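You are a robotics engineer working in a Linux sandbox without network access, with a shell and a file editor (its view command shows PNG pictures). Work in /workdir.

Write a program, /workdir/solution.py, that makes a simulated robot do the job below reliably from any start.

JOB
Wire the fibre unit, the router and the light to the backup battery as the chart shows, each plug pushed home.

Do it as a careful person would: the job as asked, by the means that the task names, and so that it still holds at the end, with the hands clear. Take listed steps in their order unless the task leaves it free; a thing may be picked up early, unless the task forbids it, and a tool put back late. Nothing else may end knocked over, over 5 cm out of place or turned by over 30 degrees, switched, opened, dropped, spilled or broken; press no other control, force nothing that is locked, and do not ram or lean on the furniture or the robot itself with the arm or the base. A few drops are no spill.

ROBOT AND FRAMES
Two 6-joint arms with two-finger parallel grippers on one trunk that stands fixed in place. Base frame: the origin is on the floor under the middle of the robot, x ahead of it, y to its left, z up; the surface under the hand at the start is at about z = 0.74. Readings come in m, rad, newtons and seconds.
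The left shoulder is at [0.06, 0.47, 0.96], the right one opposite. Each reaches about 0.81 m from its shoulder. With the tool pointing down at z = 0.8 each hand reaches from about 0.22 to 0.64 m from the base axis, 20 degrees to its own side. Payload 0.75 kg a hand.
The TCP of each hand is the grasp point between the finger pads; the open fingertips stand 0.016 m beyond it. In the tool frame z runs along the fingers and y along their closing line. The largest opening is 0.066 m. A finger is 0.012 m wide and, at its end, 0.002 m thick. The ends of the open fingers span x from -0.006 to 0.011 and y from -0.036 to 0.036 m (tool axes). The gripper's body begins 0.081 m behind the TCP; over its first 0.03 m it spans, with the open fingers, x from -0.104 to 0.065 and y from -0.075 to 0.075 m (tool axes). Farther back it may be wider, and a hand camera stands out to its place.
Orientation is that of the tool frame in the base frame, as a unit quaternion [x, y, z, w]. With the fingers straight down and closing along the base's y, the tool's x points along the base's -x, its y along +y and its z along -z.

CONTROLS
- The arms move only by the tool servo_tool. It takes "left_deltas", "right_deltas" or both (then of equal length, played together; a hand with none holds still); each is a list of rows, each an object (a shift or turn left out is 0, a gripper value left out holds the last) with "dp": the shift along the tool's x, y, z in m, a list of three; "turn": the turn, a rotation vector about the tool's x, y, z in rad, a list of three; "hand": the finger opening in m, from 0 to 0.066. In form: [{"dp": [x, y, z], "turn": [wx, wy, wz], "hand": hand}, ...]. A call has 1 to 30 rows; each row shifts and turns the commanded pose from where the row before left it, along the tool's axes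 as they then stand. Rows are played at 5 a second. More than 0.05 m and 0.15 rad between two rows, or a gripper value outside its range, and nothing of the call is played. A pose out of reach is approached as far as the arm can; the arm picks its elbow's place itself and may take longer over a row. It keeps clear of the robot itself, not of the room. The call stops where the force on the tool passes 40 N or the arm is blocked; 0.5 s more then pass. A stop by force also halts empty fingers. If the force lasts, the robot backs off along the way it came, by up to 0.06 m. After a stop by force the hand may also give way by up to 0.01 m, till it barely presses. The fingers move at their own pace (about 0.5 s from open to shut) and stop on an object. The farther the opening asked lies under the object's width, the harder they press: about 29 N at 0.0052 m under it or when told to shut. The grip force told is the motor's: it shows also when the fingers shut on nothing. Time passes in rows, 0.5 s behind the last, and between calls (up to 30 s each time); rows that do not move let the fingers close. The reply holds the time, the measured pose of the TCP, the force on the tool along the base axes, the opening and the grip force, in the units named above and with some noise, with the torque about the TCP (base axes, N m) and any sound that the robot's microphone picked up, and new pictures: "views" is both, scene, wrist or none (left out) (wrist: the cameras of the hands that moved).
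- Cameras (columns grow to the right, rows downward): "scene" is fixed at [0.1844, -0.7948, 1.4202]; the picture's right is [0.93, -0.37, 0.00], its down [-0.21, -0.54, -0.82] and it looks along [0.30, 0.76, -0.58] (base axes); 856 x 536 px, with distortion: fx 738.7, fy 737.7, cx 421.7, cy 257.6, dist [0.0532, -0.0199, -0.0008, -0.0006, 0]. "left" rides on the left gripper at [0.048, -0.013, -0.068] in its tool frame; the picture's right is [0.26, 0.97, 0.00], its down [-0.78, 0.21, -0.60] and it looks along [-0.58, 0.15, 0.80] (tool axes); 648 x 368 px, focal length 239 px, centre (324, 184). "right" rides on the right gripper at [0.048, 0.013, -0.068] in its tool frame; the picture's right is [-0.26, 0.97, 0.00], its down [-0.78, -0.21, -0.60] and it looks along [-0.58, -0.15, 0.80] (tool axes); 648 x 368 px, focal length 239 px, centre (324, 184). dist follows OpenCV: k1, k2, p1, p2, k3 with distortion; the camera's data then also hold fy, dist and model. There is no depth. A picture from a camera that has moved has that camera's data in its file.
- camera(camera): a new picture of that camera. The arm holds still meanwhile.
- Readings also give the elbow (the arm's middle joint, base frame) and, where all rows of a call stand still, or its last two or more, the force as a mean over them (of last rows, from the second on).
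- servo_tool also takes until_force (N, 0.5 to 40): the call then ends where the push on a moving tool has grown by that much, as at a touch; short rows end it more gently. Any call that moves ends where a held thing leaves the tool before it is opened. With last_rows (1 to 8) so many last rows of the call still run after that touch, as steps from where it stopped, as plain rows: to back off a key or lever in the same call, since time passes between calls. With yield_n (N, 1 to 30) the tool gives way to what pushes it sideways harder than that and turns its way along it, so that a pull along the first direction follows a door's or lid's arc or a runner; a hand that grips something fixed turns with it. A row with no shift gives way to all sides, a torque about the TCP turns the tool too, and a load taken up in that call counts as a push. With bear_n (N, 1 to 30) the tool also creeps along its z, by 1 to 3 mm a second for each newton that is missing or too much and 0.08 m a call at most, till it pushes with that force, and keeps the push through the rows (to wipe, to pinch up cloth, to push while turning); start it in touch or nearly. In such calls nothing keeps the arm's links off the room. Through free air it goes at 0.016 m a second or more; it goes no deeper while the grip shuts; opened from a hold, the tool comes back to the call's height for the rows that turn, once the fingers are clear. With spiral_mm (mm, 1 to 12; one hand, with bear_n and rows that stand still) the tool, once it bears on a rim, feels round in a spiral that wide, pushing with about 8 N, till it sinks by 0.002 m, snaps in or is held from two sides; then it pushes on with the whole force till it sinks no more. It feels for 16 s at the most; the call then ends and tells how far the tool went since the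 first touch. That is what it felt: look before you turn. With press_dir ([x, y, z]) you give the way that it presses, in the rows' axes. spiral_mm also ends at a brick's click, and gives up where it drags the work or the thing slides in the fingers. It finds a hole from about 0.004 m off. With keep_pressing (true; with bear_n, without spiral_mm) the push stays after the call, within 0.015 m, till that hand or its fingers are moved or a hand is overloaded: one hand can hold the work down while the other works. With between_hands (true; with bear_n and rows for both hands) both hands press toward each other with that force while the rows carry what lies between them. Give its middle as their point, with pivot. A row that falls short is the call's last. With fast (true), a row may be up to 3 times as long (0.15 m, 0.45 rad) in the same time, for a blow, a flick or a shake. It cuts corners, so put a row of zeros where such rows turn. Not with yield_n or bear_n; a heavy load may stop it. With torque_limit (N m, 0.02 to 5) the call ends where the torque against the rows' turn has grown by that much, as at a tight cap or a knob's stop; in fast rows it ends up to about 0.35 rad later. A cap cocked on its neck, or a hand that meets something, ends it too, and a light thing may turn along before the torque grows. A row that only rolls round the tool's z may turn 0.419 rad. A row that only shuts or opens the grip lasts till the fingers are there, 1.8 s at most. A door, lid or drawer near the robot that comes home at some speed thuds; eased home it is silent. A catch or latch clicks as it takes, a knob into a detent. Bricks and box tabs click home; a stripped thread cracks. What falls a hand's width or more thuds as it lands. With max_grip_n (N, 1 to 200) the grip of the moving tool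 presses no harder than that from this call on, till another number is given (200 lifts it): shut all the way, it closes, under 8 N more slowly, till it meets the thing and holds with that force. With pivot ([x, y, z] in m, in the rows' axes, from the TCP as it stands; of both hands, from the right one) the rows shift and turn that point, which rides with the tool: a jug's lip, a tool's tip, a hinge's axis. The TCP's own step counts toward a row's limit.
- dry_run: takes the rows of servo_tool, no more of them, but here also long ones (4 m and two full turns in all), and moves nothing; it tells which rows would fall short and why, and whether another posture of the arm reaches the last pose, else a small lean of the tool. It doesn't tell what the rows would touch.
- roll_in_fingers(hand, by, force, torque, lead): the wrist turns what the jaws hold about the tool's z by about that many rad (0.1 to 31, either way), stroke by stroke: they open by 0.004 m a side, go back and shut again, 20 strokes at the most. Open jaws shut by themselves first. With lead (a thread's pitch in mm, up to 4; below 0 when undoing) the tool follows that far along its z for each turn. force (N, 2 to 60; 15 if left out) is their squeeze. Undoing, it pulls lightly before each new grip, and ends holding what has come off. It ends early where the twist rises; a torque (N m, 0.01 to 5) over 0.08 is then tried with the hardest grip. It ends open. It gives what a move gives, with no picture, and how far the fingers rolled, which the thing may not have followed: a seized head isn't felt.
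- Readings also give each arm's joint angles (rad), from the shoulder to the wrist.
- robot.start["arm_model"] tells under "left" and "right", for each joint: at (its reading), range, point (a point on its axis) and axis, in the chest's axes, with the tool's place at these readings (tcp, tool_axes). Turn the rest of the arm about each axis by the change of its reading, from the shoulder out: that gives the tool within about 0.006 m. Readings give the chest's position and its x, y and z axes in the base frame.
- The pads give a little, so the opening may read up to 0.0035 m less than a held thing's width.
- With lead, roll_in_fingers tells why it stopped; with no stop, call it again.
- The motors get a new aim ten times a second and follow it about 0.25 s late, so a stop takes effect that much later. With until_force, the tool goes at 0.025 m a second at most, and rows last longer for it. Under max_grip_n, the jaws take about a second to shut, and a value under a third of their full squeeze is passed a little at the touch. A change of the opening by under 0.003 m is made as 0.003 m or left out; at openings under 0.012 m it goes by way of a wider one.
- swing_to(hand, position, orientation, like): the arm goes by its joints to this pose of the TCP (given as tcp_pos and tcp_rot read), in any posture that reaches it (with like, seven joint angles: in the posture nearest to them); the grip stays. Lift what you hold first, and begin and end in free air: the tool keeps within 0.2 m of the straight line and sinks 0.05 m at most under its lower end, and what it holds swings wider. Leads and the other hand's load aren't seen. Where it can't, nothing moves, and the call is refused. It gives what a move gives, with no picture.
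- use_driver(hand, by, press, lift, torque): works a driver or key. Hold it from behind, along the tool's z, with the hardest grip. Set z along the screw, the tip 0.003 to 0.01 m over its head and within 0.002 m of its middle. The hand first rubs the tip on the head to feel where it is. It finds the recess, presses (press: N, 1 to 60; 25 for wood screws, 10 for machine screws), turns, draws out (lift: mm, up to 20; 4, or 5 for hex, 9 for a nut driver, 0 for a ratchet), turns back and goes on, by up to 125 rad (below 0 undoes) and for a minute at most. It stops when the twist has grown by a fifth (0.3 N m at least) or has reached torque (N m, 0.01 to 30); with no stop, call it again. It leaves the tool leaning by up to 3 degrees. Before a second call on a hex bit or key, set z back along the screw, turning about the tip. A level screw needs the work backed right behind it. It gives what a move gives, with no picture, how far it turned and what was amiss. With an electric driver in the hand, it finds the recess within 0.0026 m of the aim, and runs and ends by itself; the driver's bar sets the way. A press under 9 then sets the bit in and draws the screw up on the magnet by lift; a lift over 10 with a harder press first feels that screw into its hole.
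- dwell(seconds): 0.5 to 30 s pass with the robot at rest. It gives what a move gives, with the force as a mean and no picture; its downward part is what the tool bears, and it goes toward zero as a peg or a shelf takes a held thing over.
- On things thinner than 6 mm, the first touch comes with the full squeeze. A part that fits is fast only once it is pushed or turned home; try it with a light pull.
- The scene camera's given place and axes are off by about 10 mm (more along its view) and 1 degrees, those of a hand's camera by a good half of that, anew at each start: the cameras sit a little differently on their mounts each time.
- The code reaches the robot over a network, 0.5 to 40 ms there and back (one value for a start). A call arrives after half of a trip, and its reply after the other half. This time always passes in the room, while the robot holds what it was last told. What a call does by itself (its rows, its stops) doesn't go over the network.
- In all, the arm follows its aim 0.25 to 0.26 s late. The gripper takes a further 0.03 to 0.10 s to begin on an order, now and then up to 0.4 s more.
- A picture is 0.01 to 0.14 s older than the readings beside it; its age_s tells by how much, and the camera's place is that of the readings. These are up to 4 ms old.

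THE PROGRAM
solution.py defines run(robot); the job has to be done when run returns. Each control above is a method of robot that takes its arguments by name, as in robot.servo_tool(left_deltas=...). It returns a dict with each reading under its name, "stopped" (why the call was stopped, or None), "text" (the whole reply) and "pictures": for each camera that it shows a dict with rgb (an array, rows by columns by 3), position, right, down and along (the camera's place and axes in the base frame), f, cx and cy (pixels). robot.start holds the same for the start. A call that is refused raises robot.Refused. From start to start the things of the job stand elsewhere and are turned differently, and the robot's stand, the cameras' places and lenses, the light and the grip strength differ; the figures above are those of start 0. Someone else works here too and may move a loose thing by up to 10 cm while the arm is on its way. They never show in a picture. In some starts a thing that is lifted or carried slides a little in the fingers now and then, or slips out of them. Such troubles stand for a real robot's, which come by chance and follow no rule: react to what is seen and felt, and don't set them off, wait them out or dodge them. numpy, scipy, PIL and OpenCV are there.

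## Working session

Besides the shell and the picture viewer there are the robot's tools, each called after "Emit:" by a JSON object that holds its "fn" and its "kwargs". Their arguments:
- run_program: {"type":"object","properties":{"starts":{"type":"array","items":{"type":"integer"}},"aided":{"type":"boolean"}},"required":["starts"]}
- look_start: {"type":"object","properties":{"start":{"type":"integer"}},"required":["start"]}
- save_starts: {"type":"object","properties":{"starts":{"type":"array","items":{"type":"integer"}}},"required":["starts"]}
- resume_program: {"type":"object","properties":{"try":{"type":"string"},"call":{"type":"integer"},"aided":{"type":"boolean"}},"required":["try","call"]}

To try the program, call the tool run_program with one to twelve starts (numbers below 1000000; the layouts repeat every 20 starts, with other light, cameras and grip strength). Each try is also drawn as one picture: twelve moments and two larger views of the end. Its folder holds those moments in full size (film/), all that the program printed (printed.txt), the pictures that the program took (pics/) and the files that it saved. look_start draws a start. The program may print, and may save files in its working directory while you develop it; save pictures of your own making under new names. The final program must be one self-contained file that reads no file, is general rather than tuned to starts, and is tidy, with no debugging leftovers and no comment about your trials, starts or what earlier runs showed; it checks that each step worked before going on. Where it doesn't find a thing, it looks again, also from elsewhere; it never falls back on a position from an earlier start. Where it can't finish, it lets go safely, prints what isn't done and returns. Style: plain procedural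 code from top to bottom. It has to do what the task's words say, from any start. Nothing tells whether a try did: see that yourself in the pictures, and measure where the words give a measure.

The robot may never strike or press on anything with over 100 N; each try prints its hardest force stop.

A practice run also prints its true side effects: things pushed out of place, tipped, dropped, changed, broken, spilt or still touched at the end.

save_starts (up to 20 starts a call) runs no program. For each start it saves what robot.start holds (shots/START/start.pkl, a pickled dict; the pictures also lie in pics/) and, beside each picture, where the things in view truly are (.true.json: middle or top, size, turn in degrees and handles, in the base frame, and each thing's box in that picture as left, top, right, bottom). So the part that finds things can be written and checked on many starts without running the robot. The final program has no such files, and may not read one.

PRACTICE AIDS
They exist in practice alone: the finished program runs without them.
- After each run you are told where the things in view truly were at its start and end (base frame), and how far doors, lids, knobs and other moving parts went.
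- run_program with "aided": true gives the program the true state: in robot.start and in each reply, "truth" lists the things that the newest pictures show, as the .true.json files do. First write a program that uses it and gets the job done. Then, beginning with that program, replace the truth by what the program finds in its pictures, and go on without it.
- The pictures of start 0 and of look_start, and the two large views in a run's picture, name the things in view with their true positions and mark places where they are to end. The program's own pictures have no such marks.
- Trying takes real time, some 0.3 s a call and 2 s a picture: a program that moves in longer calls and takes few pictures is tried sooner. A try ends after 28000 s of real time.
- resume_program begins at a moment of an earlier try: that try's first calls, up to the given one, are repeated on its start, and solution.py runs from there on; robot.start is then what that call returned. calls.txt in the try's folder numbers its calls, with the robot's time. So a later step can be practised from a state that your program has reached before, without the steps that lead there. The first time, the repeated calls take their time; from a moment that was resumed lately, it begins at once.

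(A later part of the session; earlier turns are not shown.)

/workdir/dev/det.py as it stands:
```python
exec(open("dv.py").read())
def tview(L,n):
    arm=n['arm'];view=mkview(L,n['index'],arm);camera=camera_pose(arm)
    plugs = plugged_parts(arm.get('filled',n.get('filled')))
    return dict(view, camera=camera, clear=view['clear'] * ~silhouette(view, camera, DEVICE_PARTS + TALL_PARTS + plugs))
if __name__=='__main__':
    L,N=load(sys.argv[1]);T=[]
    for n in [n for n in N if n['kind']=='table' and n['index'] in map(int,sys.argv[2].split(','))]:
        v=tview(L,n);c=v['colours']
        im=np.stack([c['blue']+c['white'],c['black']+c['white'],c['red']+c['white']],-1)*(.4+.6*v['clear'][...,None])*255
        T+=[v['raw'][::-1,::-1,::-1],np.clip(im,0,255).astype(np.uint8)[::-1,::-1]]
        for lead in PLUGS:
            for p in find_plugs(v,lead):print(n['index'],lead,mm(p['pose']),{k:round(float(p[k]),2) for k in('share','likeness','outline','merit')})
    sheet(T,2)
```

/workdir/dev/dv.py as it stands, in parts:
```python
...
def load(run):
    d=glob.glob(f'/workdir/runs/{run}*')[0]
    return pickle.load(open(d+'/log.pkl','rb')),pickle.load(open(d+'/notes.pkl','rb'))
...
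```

```bash
cd /workdir/dev && cat v_job.py hooks.py trace.py build.sh prep.py
```

```text
# ---------------------------------------------------------------- the work
# Stands are poses of the left hand in the row's frame (x, y, z, heading, tilt); the right hand mirrors them.
PARKED = (-0.2, 0.42, 0.2, 0.0, 0.0)
SURVEYS = ((-0.21, 0.2, 0.17, -0.25, -0.3), (-0.18, 0.04, 0.17, 0.0, 0.0), (-0.06, 0.32, 0.23, -0.25, -0.3))
OTHER_SURVEYS = ((-0.12, 0.4, 0.17, 0.0, -0.2), (-0.13, 0.25, 0.15, 1.2, 0.0), (-0.13, 0.2, 0.15, -1.2, 0.0),
                 (-0.12, 0.08, 0.14, 0.0, 0.25), (-0.2, 0.0, 0.14, 0.0, 0.1), (-0.22, 0.3, 0.15, 0.0, -0.1))
BEARINGS = ((-0.13, 0.22, 0.11, -0.3, 0.4), (-0.13, 0.12, 0.1, 0.7, 0.35), (-0.13, 0.09, 0.11, -0.9, 0.3))
AIMS = np.array([(0, 0), (0, -1.6), (0, 1.6), (1.6, 0), (-1.6, 0), (0, -3), (0, 3)]) / 1000  # where a hole is sought
SNAGGED = 22  # N; a carried lead that pulls harder than this is caught on something
HOME = 0.002  # a plug that stands out farther than this is not home


def stand(arm, x, y, z, yaw, tilt):
    return hand_pose((x, y * arm['side'], z), yaw * arm['side'], tilt)


def travel(arm, pose, grip=None):
    """Go to a pose above everything, turning the hand by way of straight ahead."""
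    here = tool_pose(arm)
    way = [shifted(here, (0, 0, 0.155 - here[2, 3]))] if here[2, 3] < 0.125 else []
    if abs(heading(here @ frame(turn=(0, 0, np.pi))) - heading(pose @ frame(turn=(0, 0, np.pi)))) > 2:
        way.append(hand_pose((*(here[:2, 3] + pose[:2, 3]) / 2, 0.17), 0, 0.2))
    move(arm, *way, pose, step=0.03, grip=grip)


def park(arm):
    travel(arm, stand(arm, *PARKED), WIDE)


def get_bearings(arm):
    """Find the camera's mount, the row of devices and the errors of the joints."""
    for x, y, z, tilt in ((-0.24, 0.2, 0.19, -0.2), (-0.21, 0.35, 0.16, -0.3), (-0.22, 0.1, 0.14, -0.3)):
        travel(arm, stand(arm, x, y, z, 0, tilt))
        if find_mount(arm):
            break
    for place in ((0.36, 0.12, 0.92), (0.33, 0.05, 0.96), (0.38, 0.22, 0.95), (0.36, 0.1, 0.9)):
        travel(arm, inv(row_pose(arm['belief'])) @ stand(arm, *place, 0, 0.35), WIDE)
        if find_row(arm, look(arm)):
            recognised = 0
            for pose in BEARINGS:
                move(arm, stand(arm, *pose))
                recognised += sight_row(arm, look(arm), 0.8)
            if recognised > 1:
                return
    raise Trouble('the devices were not found')


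def survey(arms, stands):
    """Pictures of the table from above, each with the loose plugs that it shows."""
    leads = {SOCKETS[name][1] for name in SOCKETS if name not in arms[0]['filled']}
    views = []
    for arm in arms:
        for pose in (stand(arm, *place) for place in stands):
            if joints_for(arm, pose, arm['at']) is not None:
                travel(arm, pose, WIDE)
                view = look_at_table(arm)
                views.append(dict(view, plugs=[plug for lead in leads for plug in find_plugs(view, lead)]))
        park(arm)
    return views


def loose_plugs(views, filled):
    """The best sighting of each plug that is not yet in a socket."""
    plugs = []
    for plug in sorted((plug for view in views for plug in view['plugs']), key=lambda plug: -plug['merit']):
        same = [other for other in plugs if other['lead'] == plug['lead']]
        wanted = sum(SOCKETS[name][1] == plug['lead'] and name not in filled for name in SOCKETS)
        if len(same) < wanted and all(np.linalg.norm(carry(plug['pose'], PLUG_MIDDLE) - carry(other['pose'], PLUG_MIDDLE)) > 0.04 for other in same):
            plugs.append(plug)
    return plugs


def choose_step(arms, history):
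    """Look over the table, from more sides if a plug is missing, and choose what to do next."""
    filled = arms[0]['filled']
    views = survey(arms, SURVEYS)
    plugs = loose_plugs(views, filled)
    if len(plugs) + len(filled) < len(SOCKETS):
        views += survey(arms, OTHER_SURVEYS)
        plugs = loose_plugs(views, filled)
    return next_step(arms, plugs, views, history)


def close_on(arm, lead, plug, tilt):
    """Close the fingers on a plug and make sure that they hold it and nothing else."""
    set_grip(arm, 0.0)
    if abs(arm['width'] - PLUGS[lead][0] + 0.001) > 0.002:
        raise Trouble(f'the fingers did not close on the {lead} plug')
    seen = inv(tool_pose(arm)) @ plug
    arm['held'] = frame((seen[0, 3], 0, seen[2, 3]), inv(grasp(lead, tilt))[:3, :3])


def pick_up(arm, step):
    lead, plug = step['lead'], step['plug']
    hold = grasp(lead, step['tilt'], step['roll'])
    above, first = approach(plug, hold)[:2]
    travel(arm, above, opening(lead))
    move(arm, first)
    fit = sight_plug(arm, look_at_table(arm), lead, plug, (0.005, 0.005, 0.002, 0.05, 0.05, 0.08))
    for distance, spread in ((0.03, (0.003, 0.003, 0.003, 0.05, 0.05, 0.05)), (0.016, (0.002, 0.002, 0.002, 0.05, 0.05, 0.03)), (0, None)):
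        if fit['likeness'] < 0.4 or fit['share'] < 0.5:
            raise Trouble(f'the {lead} plug is no longer where it was seen')
        plug = level(fit['pose'])
        if not is_clear(arm, [backed(plug @ hold, distance), plug @ hold], opening(lead) - 0.004, 0):
            raise Trouble(f'the {lead} plug lies too near the devices')
        if distance:
            move(arm, backed(plug @ hold, distance), step=0.012)
            view = dict(look(arm), camera=camera_pose(arm))
            fit = sight_plug(arm, view, lead, plug, spread)
    if clutter([view], carry(plug, UNDER_FINGERS + np.sign(UNDER_FINGERS) * (0, PLUGS[lead][0] / 2, 0)), lead).round().mean() > 0.03:
        hold = grasp(lead, step['tilt'], step['roll'], np.clip(0.011 - plug[2, 3], 0, 2 * CABLE_RADIUS))  # stay above the other cable
    move(arm, backed(plug @ hold, 0.01), step=0.005)
    drive(arm, through([tool_pose(arm), plug @ hold], 0.004), free=False)
    if tool_pose(arm)[2, 3] > (plug @ hold)[2, 3] + 0.004:
        raise Trouble(f'something lies in the way beside the {lead} plug')
    close_on(arm, lead, plug, step['tilt'])


def check_held(arm, lead):
    """Look at the plug in the fingers, which may have slid, and at the devices."""
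    parts = [(carry(arm['held'], corners), radius + 0.001) for corners, radius in PLUG_PARTS[lead]]
    view = look(arm, parts)
    if arm['width'] < PLUGS[lead][0] - 0.004:
        raise Trouble(f'the {lead} plug slipped out of the fingers')
    fit = sight_held(arm, view, lead, arm['held'])
    if fit['share'] > 5:
        arm['held'] = fit['pose']
    sight_row(arm, view)


def carry_to(arm, lead, goal):
    """Take the held plug to above a goal, and keep the way back in mind."""
    for k, pose in enumerate(carry_route(tool_pose(arm) @ arm['held'], goal)):
        arm['way_back'].insert(0, tool_pose(arm))
        move(arm, pose @ inv(arm['held']), step=0.015, **({'until_force': SNAGGED} if k else {}))
        if k == 0:
            check_held(arm, lead)
    arm['way_back'].insert(0, tool_pose(arm))


def release(arm, lead):
    set_grip(arm, opening(lead))
    arm.update(held=None, way_back=[])
    move(arm, shifted(backed(tool_pose(arm), 0.02), (0, 0, 0.015)), step=0.012)


def shift_plug(arm, step):
    """Lay a plug down on another spot."""
    lead, spot = step['lead'], step['spot']
    pick_up(arm, step)
    carry_to(arm, lead, spot)
    move(arm, shifted(spot, (0, 0, 0.012)) @ inv(arm['held']), step=0.015)
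    drive(arm, through([tool_pose(arm), shifted(spot, (0, 0, 0.001)) @ inv(arm['held'])], 0.004), free=False)
    release(arm, lead)


def pull_cable(arm, step):
    """Take a lead by its cable and drag it over the table, so that its plug comes free."""
    lead, place = step['lead'], step['plug']
    hold = grasp(lead, step['tilt'])
    above, first = approach(place, hold)[:2]
    travel(arm, above, 0.016)
    move(arm, first)
    view = look_at_table(arm)
    strips = np.array([[(x, y, -4) for x in range(-30, 1, 3)] for y in range(-14, 15)]) / 1000
    colour = np.convolve(colours_at([view], carry(place, strips))[0][lead].mean(1), np.ones(5) / 5, 'same')
    if colour.max() < 0.4:
        raise Trouble(f'the {lead} cable is no longer where it was seen')
    tool = place @ frame((0, strips[colour.argmax(), 0, 1], -0.001)) @ hold
    move(arm, backed(tool, 0.03), backed(tool, 0.012), step=0.012)
    drive(arm, through([tool_pose(arm), tool], 0.004), free=False)
    set_grip(arm, 0.0)
    if not 0.002 < arm['width'] < 0.006:
        raise Trouble(f'the fingers did not close on the {lead} cable')
    move(arm, shifted(tool, (0, 0, 0.008)), shifted(step['spot'] @ hold, (0, 0, 0.007)), step=0.012, until_force=SNAGGED)
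    release(arm, lead)


def press(arm, goal, force):
    """Aim the held plug at a pose and add a push along its axis that has no sideways part."""
    tool, slope = forward(arm, arm['joints'])
    push, lever = force * tool[:3, :3] @ arm['held'][:3, 0], tool[:3, :3] @ arm['held'][:3, 3]
    return drive(arm, [goal @ inv(arm['held'])], free=False, load=slope.T @ np.r_[push, np.cross(lever, push)])


def has_entered(arm, lead):
    return (tool_pose(arm) @ arm['held'])[0, 3] + PLUGS[lead][1] > 0.004


def push_in(arm, lead, seat):
    """Push the plug on with growing force; tells whether it was heard to snap home."""
    snaps, force, stalls = arm['heard'].count('snap'), 0, 0
    for _ in range(30):
        if stalls > 3 or force > 16 and not has_entered(arm, lead):
            break
        before = inv(seat) @ tool_pose(arm) @ arm['held']
        line = before if has_entered(arm, lead) or force > 4 else frame((before[0, 3], 0, 0))
        reply = press(arm, seat @ line @ frame((0.002, 0, 0), (0, 0.02 * (-1) ** stalls * (stalls > 0), 0)), force)
        gain = (inv(seat) @ tool_pose(arm) @ arm['held'])[0, 3] - before[0, 3]
        if arm['heard'].count('snap') > snaps:
            press(arm, tool_pose(arm) @ arm['held'] @ frame((0.001, 0, 0)), 8)
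            break
        if arm['width'] < PLUGS[lead][0] - 0.004 or before[0, 3] > 0.006:
            break
        if reply['stopped']:
            force, stalls = force - 4, stalls + 1
        elif gain < 0.001 and np.linalg.norm(arm['force']) > 35:
            stalls += 1
        elif gain < 0.001:
            force += 4 if np.linalg.norm(arm['force']) < 30 else 2
    arm['lean'] = np.zeros(6)
    press(arm, tool_pose(arm) @ arm['held'], 0)
    return arm['heard'].count('snap') > snaps


def insert(arm, step):
    """Bring the held plug into its socket and let go; tells whether it snapped home."""
    lead, name = step['lead'], step['socket']
    seat = socket_pose(name, 0, step['seat_roll'])

    def go(gap, across=0.0, up=0.0):
        move(arm, shifted(seat, (-PLUGS[lead][1] - gap, across, up)) @ inv(arm['held']), step=0.01)

    carry_to(arm, lead, socket_pose(name, 0.06, step['seat_roll']))
    go(0.035, up=0.004)
    check_held(arm, lead)
    for across, up in AIMS:
        go(0.016)
        check_held(arm, lead)
        if not is_clear(arm, [shifted(seat, (-0.006, 0, 0)) @ inv(arm['held'])], PLUGS[lead][0], 0):
            raise Trouble(f'the {lead} plug has slid too far in the fingers')
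        for gap in (0.009, 0.004, 0.001):
            go(gap, across, up)
        snapped = push_in(arm, lead, shifted(seat, (0, across, up)))
        if not snapped:
            check_held(arm, lead)
        if snapped or has_entered(arm, lead):
            release(arm, lead)
            return snapped
        move(arm, tool_pose(arm) @ arm['held'] @ frame((-0.012, 0, 0)) @ inv(arm['held']), step=0.006)
    raise Trouble(f'the {lead} plug did not enter {name}')


def plug_in_socket(arm, step):
    """The pose of the plug in a socket by a close look, or None if none is seen there."""
    seat = socket_pose(step['socket'], 0.001, step['seat_roll'])
    for side in (0, 0.02):
        move(arm, shifted(backed(seat @ grasp(step['lead'], step['tilt']), 0.04), (0, side * arm['side'], 0)), grip=0.045)
        view = look(arm)
        sight_row(arm, view)
        fit = sight_plug(arm, view, step['lead'], seat, (0.004, 0.0007, 0.0007, 0.1, 0.05, 0.04))
        if fit['share'] > 0.6 and fit['likeness'] > 0.15:
            return fit['pose']
    return None


def see_home(arm, step, snapped):
    """Check that a plug is home, and push it again from a new grip if it stands out."""
    lead, name = step['lead'], step['socket']
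    arm['filled'].pop(name, None)
    for _ in range(4):
        plug = plug_in_socket(arm, step)
        if snapped if plug is None else plug[0, 3] > -HOME:
            arm['filled'][name] = step
            return
        if plug is None:
            break
        tool = plug @ frame((-0.002, 0, 0)) @ grasp(lead, step['tilt'])
        move(arm, backed(tool, 0.025), grip=opening(lead))
        move(arm, tool, step=0.006)
        close_on(arm, lead, plug, step['tilt'])
        snapped = push_in(arm, lead, socket_pose(name, 0, step['seat_roll']))
        release(arm, lead)
    raise Trouble(f'the {lead} plug is not home in {name}')


def plug_in(arm, step):
    pick_up(arm, step)
    see_home(arm, step, insert(arm, step))


def attempt(arm, step, action):
    """Do one action with a plug; after a mishap, put it back and let go. Tells whether it went well."""
    try:
        action(arm, step)
        return True
    except Trouble as trouble:
        print(trouble)
    if arm['way_back'] and arm['width'] > 0.006:
        drive(arm, through([tool_pose(arm), *arm['way_back']], 0.012), free=False)
    release(arm, step['lead'])
    return False


def inspect(arms):
    """Look at every filled socket; a plug that has come out counts as loose again."""
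    undisturbed = not any('pop' in arm['heard'] for arm in arms)
    for arm in arms:
        arm['heard'] = ''
        steps = [step for step in arm['filled'].values() if step['arm'] is arm]
        for step in sorted(steps, key=lambda step: -arm['side'] * SOCKETS[step['socket']][0]):
            travel(arm, backed(socket_pose(step['socket']) @ grasp(step['lead'], step['tilt']), 0.09))
            attempt(arm, step, lambda arm, step: see_home(arm, step, undisturbed))
        park(arm)


def wire(arms, history):
    filled = arms[0]['filled']
    while len(history) < 16:
        step = choose_step(arms, history)
        if step is None:
            raise Trouble('no loose plug was found that a hand can take')
        action = dict(insert=plug_in, shift=shift_plug, pull=pull_cable)[step['action']]
        history.append(dict(step, done=attempt(step['arm'], step, action)))
        park(step['arm'])
        if len(filled) == len(SOCKETS) or any('pop' in arm['heard'] for arm in arms):
            inspect(arms)
        if len(filled) == len(SOCKETS):
            return


def run(robot):
    filled = {}
    arms = [new_arm(robot, hand, filled) for hand in ('left', 'right')]
    try:
        park(arms[1])
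        for arm in arms:
            get_bearings(arm)
            park(arm)
        wire(arms, [])
    except (Trouble, robot.Refused) as trouble:
        print(trouble)
    missing = [name for name in SOCKETS if name not in filled]
    print('Not wired: ' + ', '.join(missing) if missing else 'All eight plugs are home.')


# ================================================================ development harness (not part of the final program)
import pickle, time, traceback, copy, types
np.set_printoptions(precision=4, suppress=True, linewidth=220, legacy="1.25")
LOG = []; OUT = open('out.txt', 'w', buffering=1); TRUTH = {}
def say(*a):
    print(len(LOG) - 1, *a, file=OUT)
def mm(pose):
    return np.r_[pose[:3, 3] * 1e3, np.degrees(Rotation.from_matrix(pose[:3, :3]).as_euler('ZYX'))].round(1)
def wrap(robot):
    LOG.append(['start', {}, robot.start, ''])
    def caller(name):
        def call(**kw):
            r = getattr(robot, name)(**kw)
            LOG.append([name, kw, r, ''])
            odd = {k: v for k, v in r.items() if not k.startswith(('left', 'right', 'chest', 'text', 'truth', 'pictures', 'clock', 'taken', 'stops so', 'stopped in')) and v is not None}
            if odd: say('   >', name, str(odd)[:150])
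            return r
        return call
    return types.SimpleNamespace(start=robot.start, Refused=robot.Refused, **{n: caller(n) for n in ('servo_tool', 'camera', 'dry_run', 'swing_to', 'dwell')})
def tag(t): LOG[-1][3] = t
def snap(arm): return copy.deepcopy(dict({k: v for k, v in arm.items() if k != 'robot'}, filled={n: dict({k: v for k, v in st.items() if k not in ('arm', 'shape', 'way')}, hand=st['arm']['hand']) for n, st in arm['filled'].items()}))
NOTES = []
def note(kind, arm, **kw): NOTES.append(dict(kind=kind, index=len(LOG) - 1, arm=snap(arm), **kw))
def resume(robot):
    job = [j for j in pickle.load(open('/workdir/tmp/resume.pkl', 'rb')) if abs(j['clock'] - robot.start['clock']) < 1][0]
    arms = job['arms']; filled = arms[0]['filled']
    for arm in arms:
        arm.update(robot=robot, filled=filled, way_back=[]); take_readings(arm, robot.start)
    for n, st in filled.items():
        st['arm'] = arms[st['hand'] == 'right'] if 'hand' in st else arms[int(SOCKETS[n][0] < 0)]
    wire(arms, [dict(lead=SOCKETS[n][1], socket=n, action='insert', done=True) for n in filled])
    print('filled', len(filled))
_run = run
def run(robot):
    t = time.time()
    try:
        (resume if robot.start['clock'] > 0 else _run)(wrap(robot))
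    except BaseException:
        say(traceback.format_exc()); print(traceback.format_exc()[-400:])
    say('real', round(time.time() - t), 'cpu', round(time.process_time()))
    pickle.dump(LOG, open('log.pkl', 'wb')); pickle.dump(NOTES, open('notes.pkl', 'wb'))


def true_plugs(arm):
    for n, kw, r, t in LOG[::-1]:
        if r.get('pictures') and 'truth' in r:
            return [t for t in r['truth'] if 'plug' in t['name']]
    return []
def traced(name, show):
    f = globals()[name]
    def g(*a, **k):
        try:
            out = f(*a, **k)
        except Trouble as e:
            if not getattr(e, 'said', 0): say('TROUBLE', name, e); e.said = 1
            raise
        show(out, *a, **k)
        return out
    globals()[name] = g
def _pose(p): return ' '.join(f'{v:.1f}' for v in mm(p))
traced('find_mount', lambda o, arm: say('mount', arm['hand'], o))
traced('get_bearings', lambda o, arm: say('bearings', arm['belief'][:4], np.degrees(arm['belief'][4:10]).round(1)))
traced('look', lambda o, arm, hidden=(): note('look', arm))
traced('look_at_table', lambda o, arm: (tag('table'), note('table', arm)))
traced('loose_plugs', lambda o, *a: say('SURVEY t', LOG[-1][2]['clock'], ' | '.join(f"{p['lead']} {p['pose'][0,3]*1e3:.0f} {p['pose'][1,3]*1e3:.0f} {np.degrees(heading(p['pose'])):.0f} m{p['merit']:.2f}" for p in sorted(o, key=lambda p: p['lead']))))
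traced('seen_shape', lambda o, *a: (any(o['covered']) or max(a for a, p in zip(o['awkward'], o['plugged']) if not p) > 1) and say(' shape', o['lead'], o['under'], o['covered'], np.round(o['awkward'], 1)))
traced('next_step', lambda o, arms, *a: (say('STEP', o and (o['arm']['hand'], {k: (round(float(v), 2) if isinstance(v, (float, int)) else v if isinstance(v, str) else _pose(v)) for k, v in o.items() if k not in ('arm', 'lead', 'shape', 'way')}), 'cpu', round(time.process_time())), [note('step', a, line=o and o['shape']['line'], lead=o and o['lead'], at=o and o['plug']) for a in arms]))
traced('pull_cable', lambda o, arm, step: say(' pulled'))
traced('sight_plug', lambda o, arm, view, lead, guess, spread: (tag('plug'), note('plug', arm, lead=lead, guess=guess, spread=spread, pose=o['pose']), say(' plug', _pose(o['pose']), f"s{o['share']:.2f} l{o['likeness']:.2f}")))
traced('sight_held', lambda o, arm, view, lead, held: (tag('held'), note('held', arm, lead=lead, held=held, pose=o['pose']), say(' held tip', _pose(inv(held @ frame((.01, 0, 0))) @ o['pose'] @ frame((.01, 0, 0))), f"s{o['share']:.2f} l{o['likeness']:.2f}")))
traced('sight_row', lambda o, arm, *a: o or arm['held'] is None or (tool_pose(arm) @ arm['held'])[2, 3] > .05 or say(' row not recognised'))
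traced('close_on', lambda o, arm, lead, plug, tilt: say(' closed', arm['width'], 'off', _pose(inv(plug) @ tool_pose(arm) @ inv(grasp(lead, tilt))), arm['force']))
TR = []
traced('press', lambda o, arm, goal, force: TR.append((force, tool_pose(arm) @ arm['held'], np.linalg.norm(arm['force']), 'heard' in o)))
def _push(o, arm, lead, seat):
    y0 = min((s[0] for s in SOCKETS.values()), key=lambda y: abs(y - seat[1, 3]))
    say(' push', lead, o, ' '.join(f"{f}:{p[0,3]*1e3:.1f}{'*' * h}" for f, p, n, h in TR), f'max {max(t[2] for t in TR):.0f}', 'yz', [(round((p[1, 3] - y0) * 1e3, 1), round((p[2, 3] - SOCKET_HEIGHT) * 1e3, 1)) for f, p, n, h in (TR[0], TR[len(TR) // 2], TR[-1])])
    note('push', arm, lead=lead, trace=list(TR), y0=y0, out=o); TR.clear()
traced('push_in', _push)
for _n in ('pick_up', 'insert', 'carry_to', 'shift_plug', 'see_home', 'wire'): traced(_n, lambda *a, **k: None)
#!/bin/sh
# build.sh main.py [hooks]  -> ../solution.py
cd /workdir/dev; cat v_core.py v_row.py v_plug.py v_arm.py v_see.py v_plan.py v_lead.py v_job.py "$@" > ../solution.py; python3 -m py_compile ../solution.py
# python3 prep.py RUN:idx ... -> tmp/resume.pkl with the arms' state at that call
exec(open("dv.py").read())
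J=[]
for a in sys.argv[1:]:
    run,idx=a.split(':');idx=int(idx);L,N=load(run);arms=[]
    for h in('left','right'):
        n=[n for n in N if n['index']<=idx and n['arm']['hand']==h][-1];arm=n['arm'];pose=forward(arm,arm['aim'])[0]
        for name,kw,r,t in L[n['index']+1:idx+1]:
            for row in kw.get(h+'_deltas',[]):pose=pose@frame(row.get('dp',(0,0,0)),row.get('turn',(0,0,0)))
        take_readings(arm,L[idx][2]);arm['aim']=inverse(arm,pose,arm['joints']);print(h,n['index'],(arm['aim']-arm['joints']).round(3));arms.append(arm)
    J.append(dict(clock=L[idx][2]['clock'],arms=arms))
pickle.dump(J,open('/workdir/tmp/resume.pkl','wb'))
```

Emit:
{"fn": "resume_program", "kwargs": {"try": "012_start39", "call": 391, "aided": true}}

```text
start 39: the program ran to its end; ended at 840 s after 154 calls; force stops 0; side effects: none; picture: runs/013_start39/film.png
truly, at the start (base frame, m): blue lead middle [0.495, 0.101, 0.743]; blue plug middle [0.47, 0.236, 0.746], turned 11.0 degrees; blue plug middle [0.521, -0.034, 0.746], turned -169.0 degrees; black lead middle [0.42, 0.033, 0.743]; black plug middle [0.396, 0.177, 0.746], turned 9.0 degrees; black plug middle [0.443, -0.11, 0.746], turned -171.0 degrees; red lead middle [0.35, 0.027, 0.742]; red plug middle [0.368, 0.282, 0.746], turned -4.0 degrees; red plug middle [0.332, -0.228, 0.746], turned 176.0 degrees; white lead middle [0.424, -0.101, 0.743]; white plug middle [0.388, 0.04, 0.746], turned 14.0 degrees; white plug middle [0.459, -0.242, 0.746], turned -166.0 degrees
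truly, at the end (base frame, m): blue lead middle [0.467, 0.194, 0.769]; blue plug middle [0.542, 0.247, 0.776], turned -90.0 degrees; blue plug middle [0.542, 0.149, 0.776], turned -89.0 degrees; black lead middle [0.466, 0.018, 0.765]; black plug middle [0.54, 0.081, 0.775], turned -90.0 degrees; black plug middle [0.54, -0.024, 0.776], turned -89.0 degrees; red lead middle [0.455, 0.102, 0.755]; red plug middle [0.54, 0.302, 0.776], turned -88.0 degrees; red plug middle [0.54, -0.08, 0.776], turned -91.0 degrees; white lead middle [0.464, -0.196, 0.766]; white plug middle [0.54, -0.136, 0.776], turned -91.0 degrees; white plug middle [0.54, -0.25, 0.776], turned -90.0 degrees; wiring chart middle [0.821, -0.05, 0.873], turned -100.0 degrees
stopped in row 1 (left hand): the held thing left the tool; the commanded pose is now the measured one
^^^^^^^^^^^^^^^^^
  File "solution.py", line 1112, in travel
    move(arm, *way, pose, step=0.03, grip=grip)
    ~~~~^^^^^^^^^^^^^^^^^^^^^^^^^^^^^^^^^^^^^^^
  File "solution.py", line 506, in move
    reply = drive(arm, through([tool_pose(arm), *poses], step), grip, **options)
  File "solution.py", line 483, in drive
    raise Trouble('a pose is out of reach')
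RuntimeError: a pose is out of reach
```

```bash
cd /workdir && cut -c1-260 runs/013_start39/out.txt | head -90
```

```text
14 SURVEY t 605.3 black -116 172 73 m0.56
14  shape black ['red', 'white'] [True, False] [3.1 1.5]
14 STEP ('left', {'action': 'pull', 'plug': '-135.9 23.0 6.5 -78.8 0.0 0.0', 'spot': '-122.3 -45.7 6.5 -78.8 0.0 0.0', 'trouble': 2.69, 'socket': 'router 12 V', 'total': 6.0, 'tilt': 0.3, 'roll': 0.0, 'cost': 0.0}) cpu 4
23  pulled
38 SURVEY t 652.2 black -107 127 67 m0.61
38 STEP ('left', {'action': 'insert', 'plug': '-106.8 127.4 7.6 66.8 0.0 0.0', 'trouble': 4.0, 'socket': 'router 12 V', 'total': 4.0, 'tilt': 0.47, 'roll': -0.15, 'seat_roll': 0.0, 'cost': 0.54}) cpu 7
41  plug -106.2 120.6 6.4 61.7 1.5 -0.4 s0.91 l0.82
43  plug -105.8 121.6 6.0 61.6 0.3 0.3 s0.86 l0.71
45  plug -105.9 120.9 6.4 61.2 0.4 -1.0 s0.91 l0.89
48  closed 0.0124 off -2.3 0.9 7.7 0.2 -0.5 -8.6 [-3.9  5.7  7.5]
50  held tip 7.6 -0.8 -1.4 -1.0 -0.1 0.1 s0.68 l0.80
51    > servo_tool {'stopped': 'stopped in row 1 (left hand): the held thing left the tool; the commanded pose is now the measured one'}
51 TROUBLE carry_to stopped in row 1 (left hand): the held thing left the tool; the commanded pose is now the measured one
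68 SURVEY t 699.6 black -46 142 51 m0.83
68 STEP ('left', {'action': 'pull', 'plug': '-100.7 67.8 6.5 -117.9 0.0 0.0', 'spot': '-156.9 -38.3 6.5 -117.9 0.0 0.0', 'trouble': 1.5, 'socket': 'router 12 V', 'total': 4.8, 'tilt': 0.3, 'roll': 0.0, 'cost': 0.0}) cpu 10
77  pulled
93 SURVEY t 753.6 black -123 130 69 m0.71
93 STEP ('left', {'action': 'insert', 'plug': '-122.9 130.1 6.7 69.1 0.0 0.0', 'trouble': 6.2, 'socket': 'router 12 V', 'total': 6.2, 'tilt': 0.37, 'roll': 0.0, 'seat_roll': 0.0, 'cost': 0.37}) cpu 13
96  plug -121.1 131.2 8.1 69.5 0.7 -3.5 s0.90 l0.71
98  plug -120.7 131.7 7.5 69.6 2.5 -4.2 s0.90 l0.71
100  plug -120.5 131.2 8.1 69.4 1.0 -7.0 s0.96 l0.78
103  closed 0.0119 off -0.5 0.2 2.4 -0.2 -0.2 0.1 [ 1.9 -4.6  7.7]
105  held tip 0.4 -0.1 -1.2 0.4 0.3 0.0 s0.98 l0.97
109  held tip -0.2 -0.2 7.7 0.1 -11.7 0.2 s0.75 l0.62
111  held tip -0.1 -0.4 1.8 0.2 -3.1 -0.0 s0.80 l0.47
121    > servo_tool {'heard': 'snap'}
123  push black True 0:-10.0 4:-8.4 4:-7.5 8:-6.7 12:-5.9 16:-3.8 16:-1.6* 8:-1.4 0:-1.5 max 30 yz [(0.0, 0.2), (0.3, 0.6), (0.4, 0.9)]
127  plug -1.0 68.6 36.1 0.5 0.0 -1.1 s0.81 l-0.02
129  plug -1.0 68.5 36.5 -0.2 -1.6 -0.5 s0.72 l-0.08
133  plug -0.8 290.7 36.3 2.3 -1.3 1.2 s0.98 l0.89
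136  plug -0.6 234.7 36.3 0.1 -0.3 0.7 s0.96 l0.99
139  plug 0.2 136.6 35.9 1.4 1.4 -0.2 s0.94 l0.99
142  plug -0.8 68.8 35.9 1.0 0.7 1.7 s0.80 l-0.03
144  plug 12.2 68.7 36.8 1.0 -0.5 2.0 s0.61 l-0.05
148  plug -0.6 -261.8 36.3 0.3 -0.2 -1.3 s0.95 l0.84
151  plug -0.1 -148.2 36.2 -0.3 0.5 -1.3 s1.00 l0.84
154  plug -0.5 -91.9 35.9 -1.1 1.0 12.0 s0.98 l0.92
154 TROUBLE wire a pose is out of reach
154 Traceback (most recent call last):
  File "solution.py", line 1462, in run
    (resume if robot.start['clock'] > 0 else _run)(wrap(robot))
    ~~~~~~~~~~~~~~~~~~~~~~~~~~~~~~~~~~~~~~~~~~~~~~^^^^^^^^^^^^^
  File "solution.py", line 1456, in resume
    wire(arms, [dict(lead=SOCKETS[n][1], socket=n, action='insert', done=True) for n in filled])
    ~~~~^^^^^^^^^^^^^^^^^^^^^^^^^^^^^^^^^^^^^^^^^^^^^^^^^^^^^^^^^^^^^^^^^^^^^^^^^^^^^^^^^^^^^^^^
  File "solution.py", line 1478, in g
    out = f(*a, **k)
  File "solution.py", line 1406, in wire
    inspect(arms)
    ~~~~~~~^^^^^^
  File "solution.py", line 1391, in inspect
    travel(arm, backed(socket_pose(step['socket']) @ grasp(step['lead'], step['tilt']), 0.09))
    ~~~~~~^^^^^^^^^^^^^^^^^^^^^^^^^^^^^^^^^^^^^^^^^^^^^^^^^^^^^^^^^^^^^^^^^^^^^^^^^^^^^^^^^^^^
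  File "solution.py", line 1112, in travel
    move(arm, *way, pose, step=0.03, grip=grip)
    ~~~~^^^^^^^^^^^^^^^^^^^^^^^^^^^^^^^^^^^^^^^
  File "solution.py", line 506, in move
    reply = drive(arm, through([tool_pose(arm), *poses], step), grip, **options)
  File "solution.py", line 483, in drive
    raise Trouble('a pose is out of reach')
RuntimeError: a pose is out of reach

154 real 233 cpu 23
```

View /workdir/runs/013_start39/film.png

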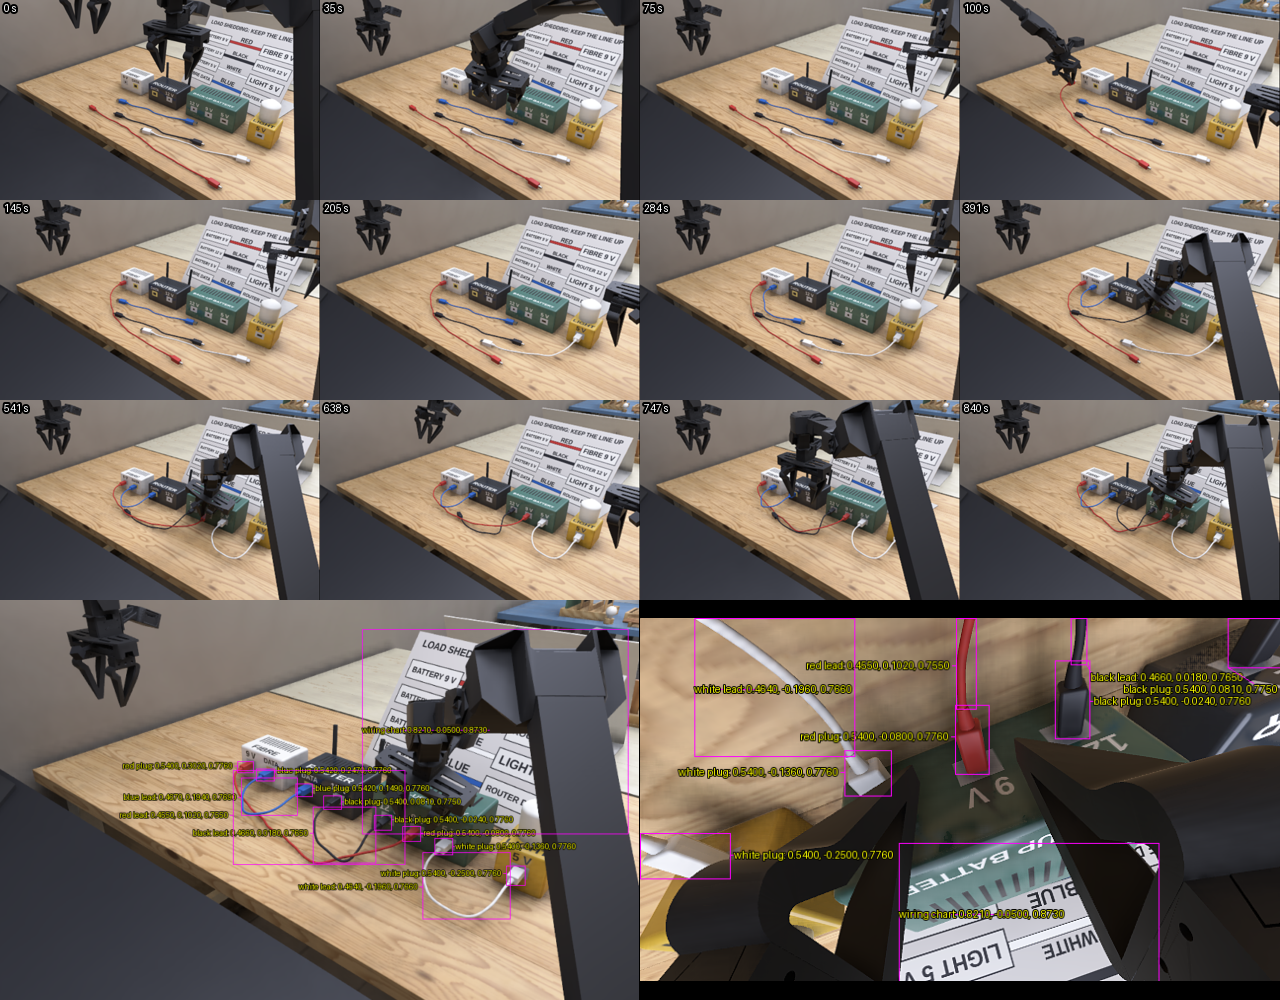

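```bash
cd /workdir/dev && cat mos.py tagmont.py dv.py | head -90; python3 - <<'E'
import pickle
L=pickle.load(open('/workdir/runs/013_start39/log.pkl','rb'))
for i,(n,kw,r,t) in enumerate(L[:56]):
    if r.get('pictures'): print(i,t,list(r['pictures']),end='; ')
E
```

```text
# python3 mos.py RUN:idx RUN:idx ...  -> top-down mosaics of the survey that ended at idx
exec(open("det.py").read().split("if __name__")[0])
G=np.stack(np.meshgrid(np.arange(0.02,-0.26,-0.00125),np.arange(0.38,-0.37,-0.00125),0.004,indexing='ij'),-1)[:,:,0]
def mosaic(L,N,idx):
    ns=[n for n in N if n['kind']=='table' and idx-16<=n['index']<=idx]
    im=np.zeros(G.shape);near=np.full(G.shape[:2],np.inf)
    for n in ns:
        v=tview(L,n);at=carry(v['camera'],G);px=project(v,at)
        ok=sample(v['inside']*~silhouette(v,n['arm']['mount'],finger_parts(n['arm']['width'])),px)>.99
        d=np.where(ok,np.linalg.norm(at,axis=-1),np.inf)
        c=sample(v['raw'].astype(np.float32),px);c*=175/np.percentile(v["raw"][...,0][v["colours"]["red"]+v["colours"]["black"]+v["colours"]["white"]+v["colours"]["blue"]<.3],50)
        im=np.where((d<near)[...,None],c,im);near=np.minimum(near,d)
    return np.clip(im,0,255).astype(np.uint8)[:,:,::-1].copy()
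if __name__=='__main__':
    T=[];C={}
    for a in sys.argv[1:]:
        run,ids=a.split(':');L,N=C.setdefault(run,None) or load(run);C[run]=L,N
        for i in ids.split(','):
            im=mosaic(L,N,int(i));cv2.putText(im,f'{run} {i}',(4,14),0,.5,(0,255,255),1);T.append(im)
    sheet(T,3)
import sys,pickle,cv2,numpy as np
# tagmont.py rundir tags(comma) cols scale [x0 y0 x1 y1] [first last]
L=pickle.load(open(sys.argv[1]+'/log.pkl','rb'));tags=sys.argv[2].split(',');cols=int(sys.argv[3]);sc=float(sys.argv[4])
b=list(map(int,sys.argv[5:9])) or [0,0,648,368];rg=list(map(int,sys.argv[9:11])) or [0,9999]
ims=[]
for i,(n,kw,r,tag) in enumerate(L):
    if (tag in tags or str(i) in tags) and rg[0]<=i<=rg[1]:
        for c,p in r.get('pictures',{}).items():
            im=p['rgb'][::-1,::-1,::-1][b[1]:b[3],b[0]:b[2]] if c!='scene' else p['rgb'][:,:,::-1]
            im=cv2.resize(im,(int((b[2]-b[0])*sc),int((b[3]-b[1])*sc)),interpolation=cv2.INTER_CUBIC if sc>1 else cv2.INTER_AREA)
            cv2.putText(im,f'{i} {tag}',(4,14),0,0.5,(0,255,255),1);ims.append(im)
while len(ims)%cols: ims.append(ims[0]*0)
cv2.imwrite('/workdir/tmp/a.png',np.vstack([np.hstack(ims[i:i+cols]) for i in range(0,len(ims),cols)]))
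# dev viewing helpers: exec the solution parts
import pickle,sys,glob
for f in('v_core','v_row','v_plug','v_arm','v_see','v_plan','v_lead'): exec(open(f'/workdir/dev/{f}.py').read())
np.set_printoptions(precision=4, suppress=True, linewidth=220)
def mm(pose): return np.r_[pose[:3, 3] * 1e3, np.degrees(Rotation.from_matrix(pose[:3, :3]).as_euler('ZYX'))].round(1)
def load(run):
    d=glob.glob(f'/workdir/runs/{run}*')[0]
    return pickle.load(open(d+'/log.pkl','rb')),pickle.load(open(d+'/notes.pkl','rb'))
def mkview(L,i,arm,hidden=()):
    picture=L[i][2]['pictures'][arm['hand']]
    view = dict(raw=picture['rgb'],rgb=cv2.GaussianBlur(picture['rgb'].astype(np.float32), (0, 0), 0.6), f=picture['f'],centre=np.array([picture['cx'], picture['cy']]) - 0.5)
    view['inside'] = np.pad(np.ones(np.subtract(view['rgb'].shape[:2], 4), np.float32), 2)
    view['clear'] = view['inside'] * ~silhouette(view, arm['mount'], finger_parts(arm['width']) + list(hidden))
    view['colours']=lead_colours(view['rgb'])
    return view
def tile(view,c,z,size,sets,label='',gamma=.7):
    w,h=size;c=np.array(c);M=np.array([[-z,0,w/2+z*c[0]],[0,-z,h/2+z*c[1]]])
    im=cv2.warpAffine(view['raw'],M,(w,h),flags=cv2.INTER_CUBIC);im=(255*(im/255.)**gamma).astype(np.uint8)[:,:,::-1].copy()
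    for pts,col in sets:
        for u in project(view,pts):cv2.circle(im,tuple(np.round((-(u-c)*z+(w/2,h/2))*16).astype(int)),16,col,-1,cv2.LINE_AA,4)
    cv2.putText(im,label,(4,14),0,.5,(0,255,255),1);return im
def sheet(T,cols,name='a'):
    while len(T)%cols:T.append(T[0]*0)
    cv2.imwrite(f'/workdir/tmp/{name}.png',np.vstack([np.hstack(T[i:i+cols]) for i in range(0,len(T),cols)]))
2 table ['left']; 4 table ['left']; 6 table ['left']; 9 table ['right']; 11 table ['right']; 13 table ['right']; 17 table ['left']; 26 table ['left']; 28 table ['left']; 30 table ['left']; 33 table ['right']; 35 table ['right']; 37 table ['right']; 41 plug ['left']; 43 plug ['left']; 45 plug ['left']; 50 held ['left']; 
```

```bash
cd /workdir/dev && python3 tagmont.py ../runs/013_start39 17,41,43,45,50,96,100,105,109,111,127,129 3 0.66
```

```text
(no output)
```

View /workdir/tmp/a.png

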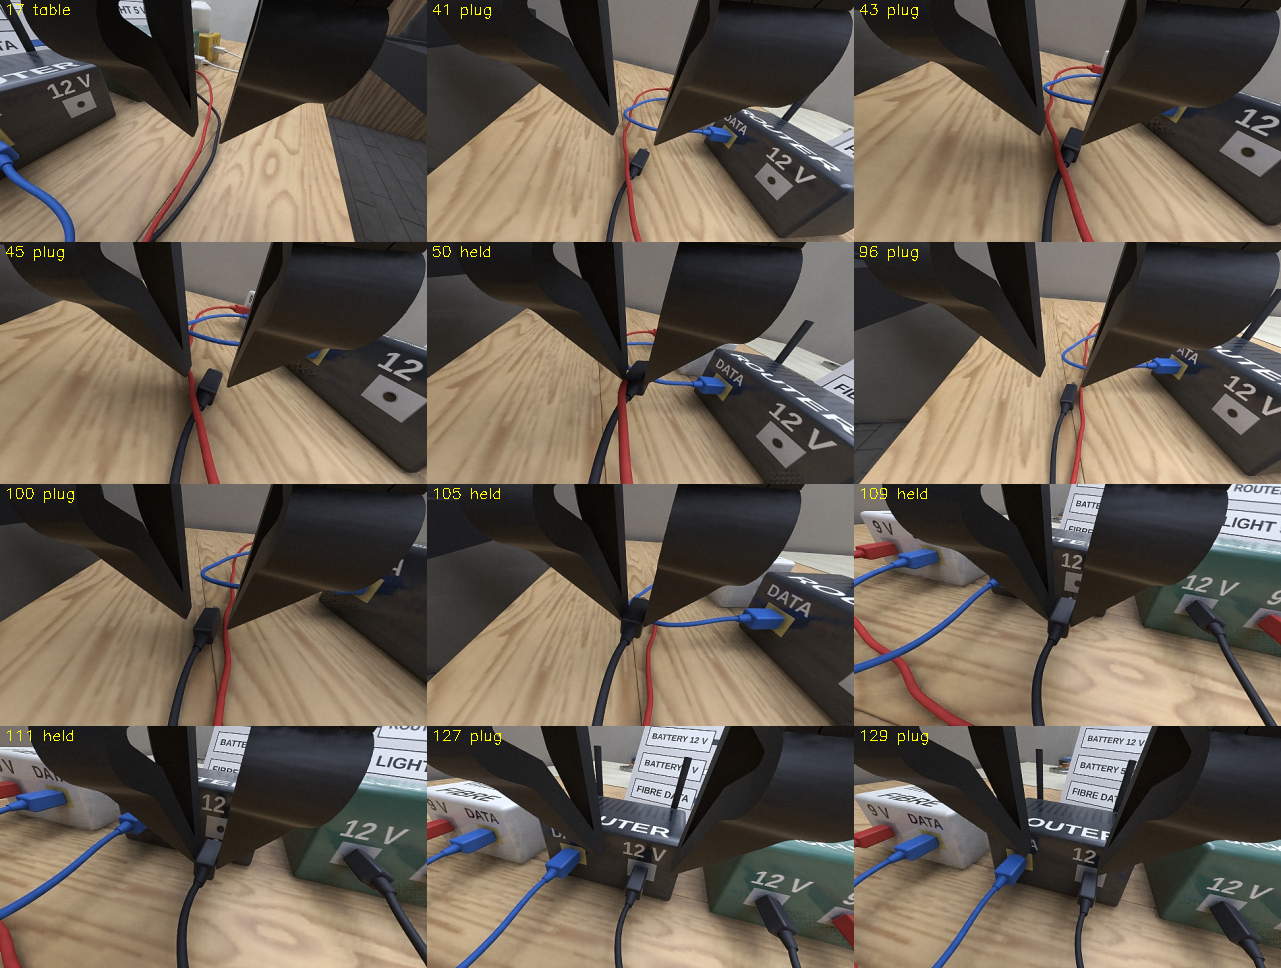

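```bash
cd /workdir/dev && cat > seat.py <<'E'
import re,glob,sys,numpy as np
R={}
for f in sorted(glob.glob(f'/workdir/runs/{sys.argv[1]}_*/out.txt')):
    for l in open(f):
        m=re.match(r'(\d+)  plug (\S+) (\S+) (\S+) (\S+) (\S+) (\S+) s(\S+) l(\S+)',l)
        if m:
            v=list(map(float,m.groups()))
            if v[3]>25:
                y=min((290.7,234.5,136.3,68.5,-36,-92.1,-148.1,-261.6),key=lambda y:abs(y-v[2]));R.setdefault(y,[]).append((v[1],v[7],v[8],f[-10:-8],int(v[0])))
for y,r in sorted(R.items()):
    a=np.array([x[:3] for x in r]);print(y,len(r),'x',np.percentile(a[:,0],[0,10,50,90,100]).round(1),'s',np.percentile(a[:,1],[0,10,50]).round(2),'l',np.percentile(a[:,2],[0,10,50]).round(2))
    if y in(68.5,-36):print('   ',[(x[0],x[1],x[3],x[4]) for x in r if abs(x[0]+.6)>1.2 or x[1]<.7])
E
python3 seat.py 012
```

```text
-261.6 17 x [-1.8 -1.3 -0.4  0.2  0.3] s [0.88 0.9  0.93] l [0.79 0.84 0.9 ]
-148.1 17 x [-1.5 -1.2 -0.2  0.3  0.5] s [0.88 0.91 0.98] l [0.84 0.85 0.89]
-92.1 17 x [-1.  -1.   0.1  0.4  0.4] s [0.86 0.93 0.98] l [0.87 0.88 0.92]
-36 27 x [-0.6 -0.3  0.1  0.6 11.8] s [0.71 0.79 0.9 ] l [-0.07  0.01  0.09]
    [(1.1, 0.79, '31', 330), (0.7, 0.72, '31', 332), (11.8, 0.71, '31', 671)]
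68.5 30 x [-0.8 -0.1  0.4  2.6 12.1] s [0.68 0.69 0.81] l [-0.2  -0.13 -0.04]
    [(12.1, 0.77, '33', 479), (4.6, 0.87, '33', 494), (0.7, 0.96, '34', 469), (1.9, 0.69, '35', 491), (2.4, 0.68, '35', 493), (1.7, 0.85, '36', 382), (0.7, 0.81, '36', 384), (5.4, 0.77, '36', 463), (0.3, 0.69, '37', 435), (0.9, 0.73, '37', 450), (0.3, 0.69, '38', 273)]
136.3 16 x [0.  0.1 0.2 0.4 0.5] s [0.87 0.87 0.91] l [0.93 0.99 0.99]
234.5 17 x [-1.  -0.4  0.1  0.3  0.4] s [0.88 0.88 0.92] l [0.99 0.99 0.99]
290.7 17 x [-1.3 -0.9  0.1  0.3  0.4] s [0.93 0.94 0.97] l [0.87 0.88 0.9 ]
```

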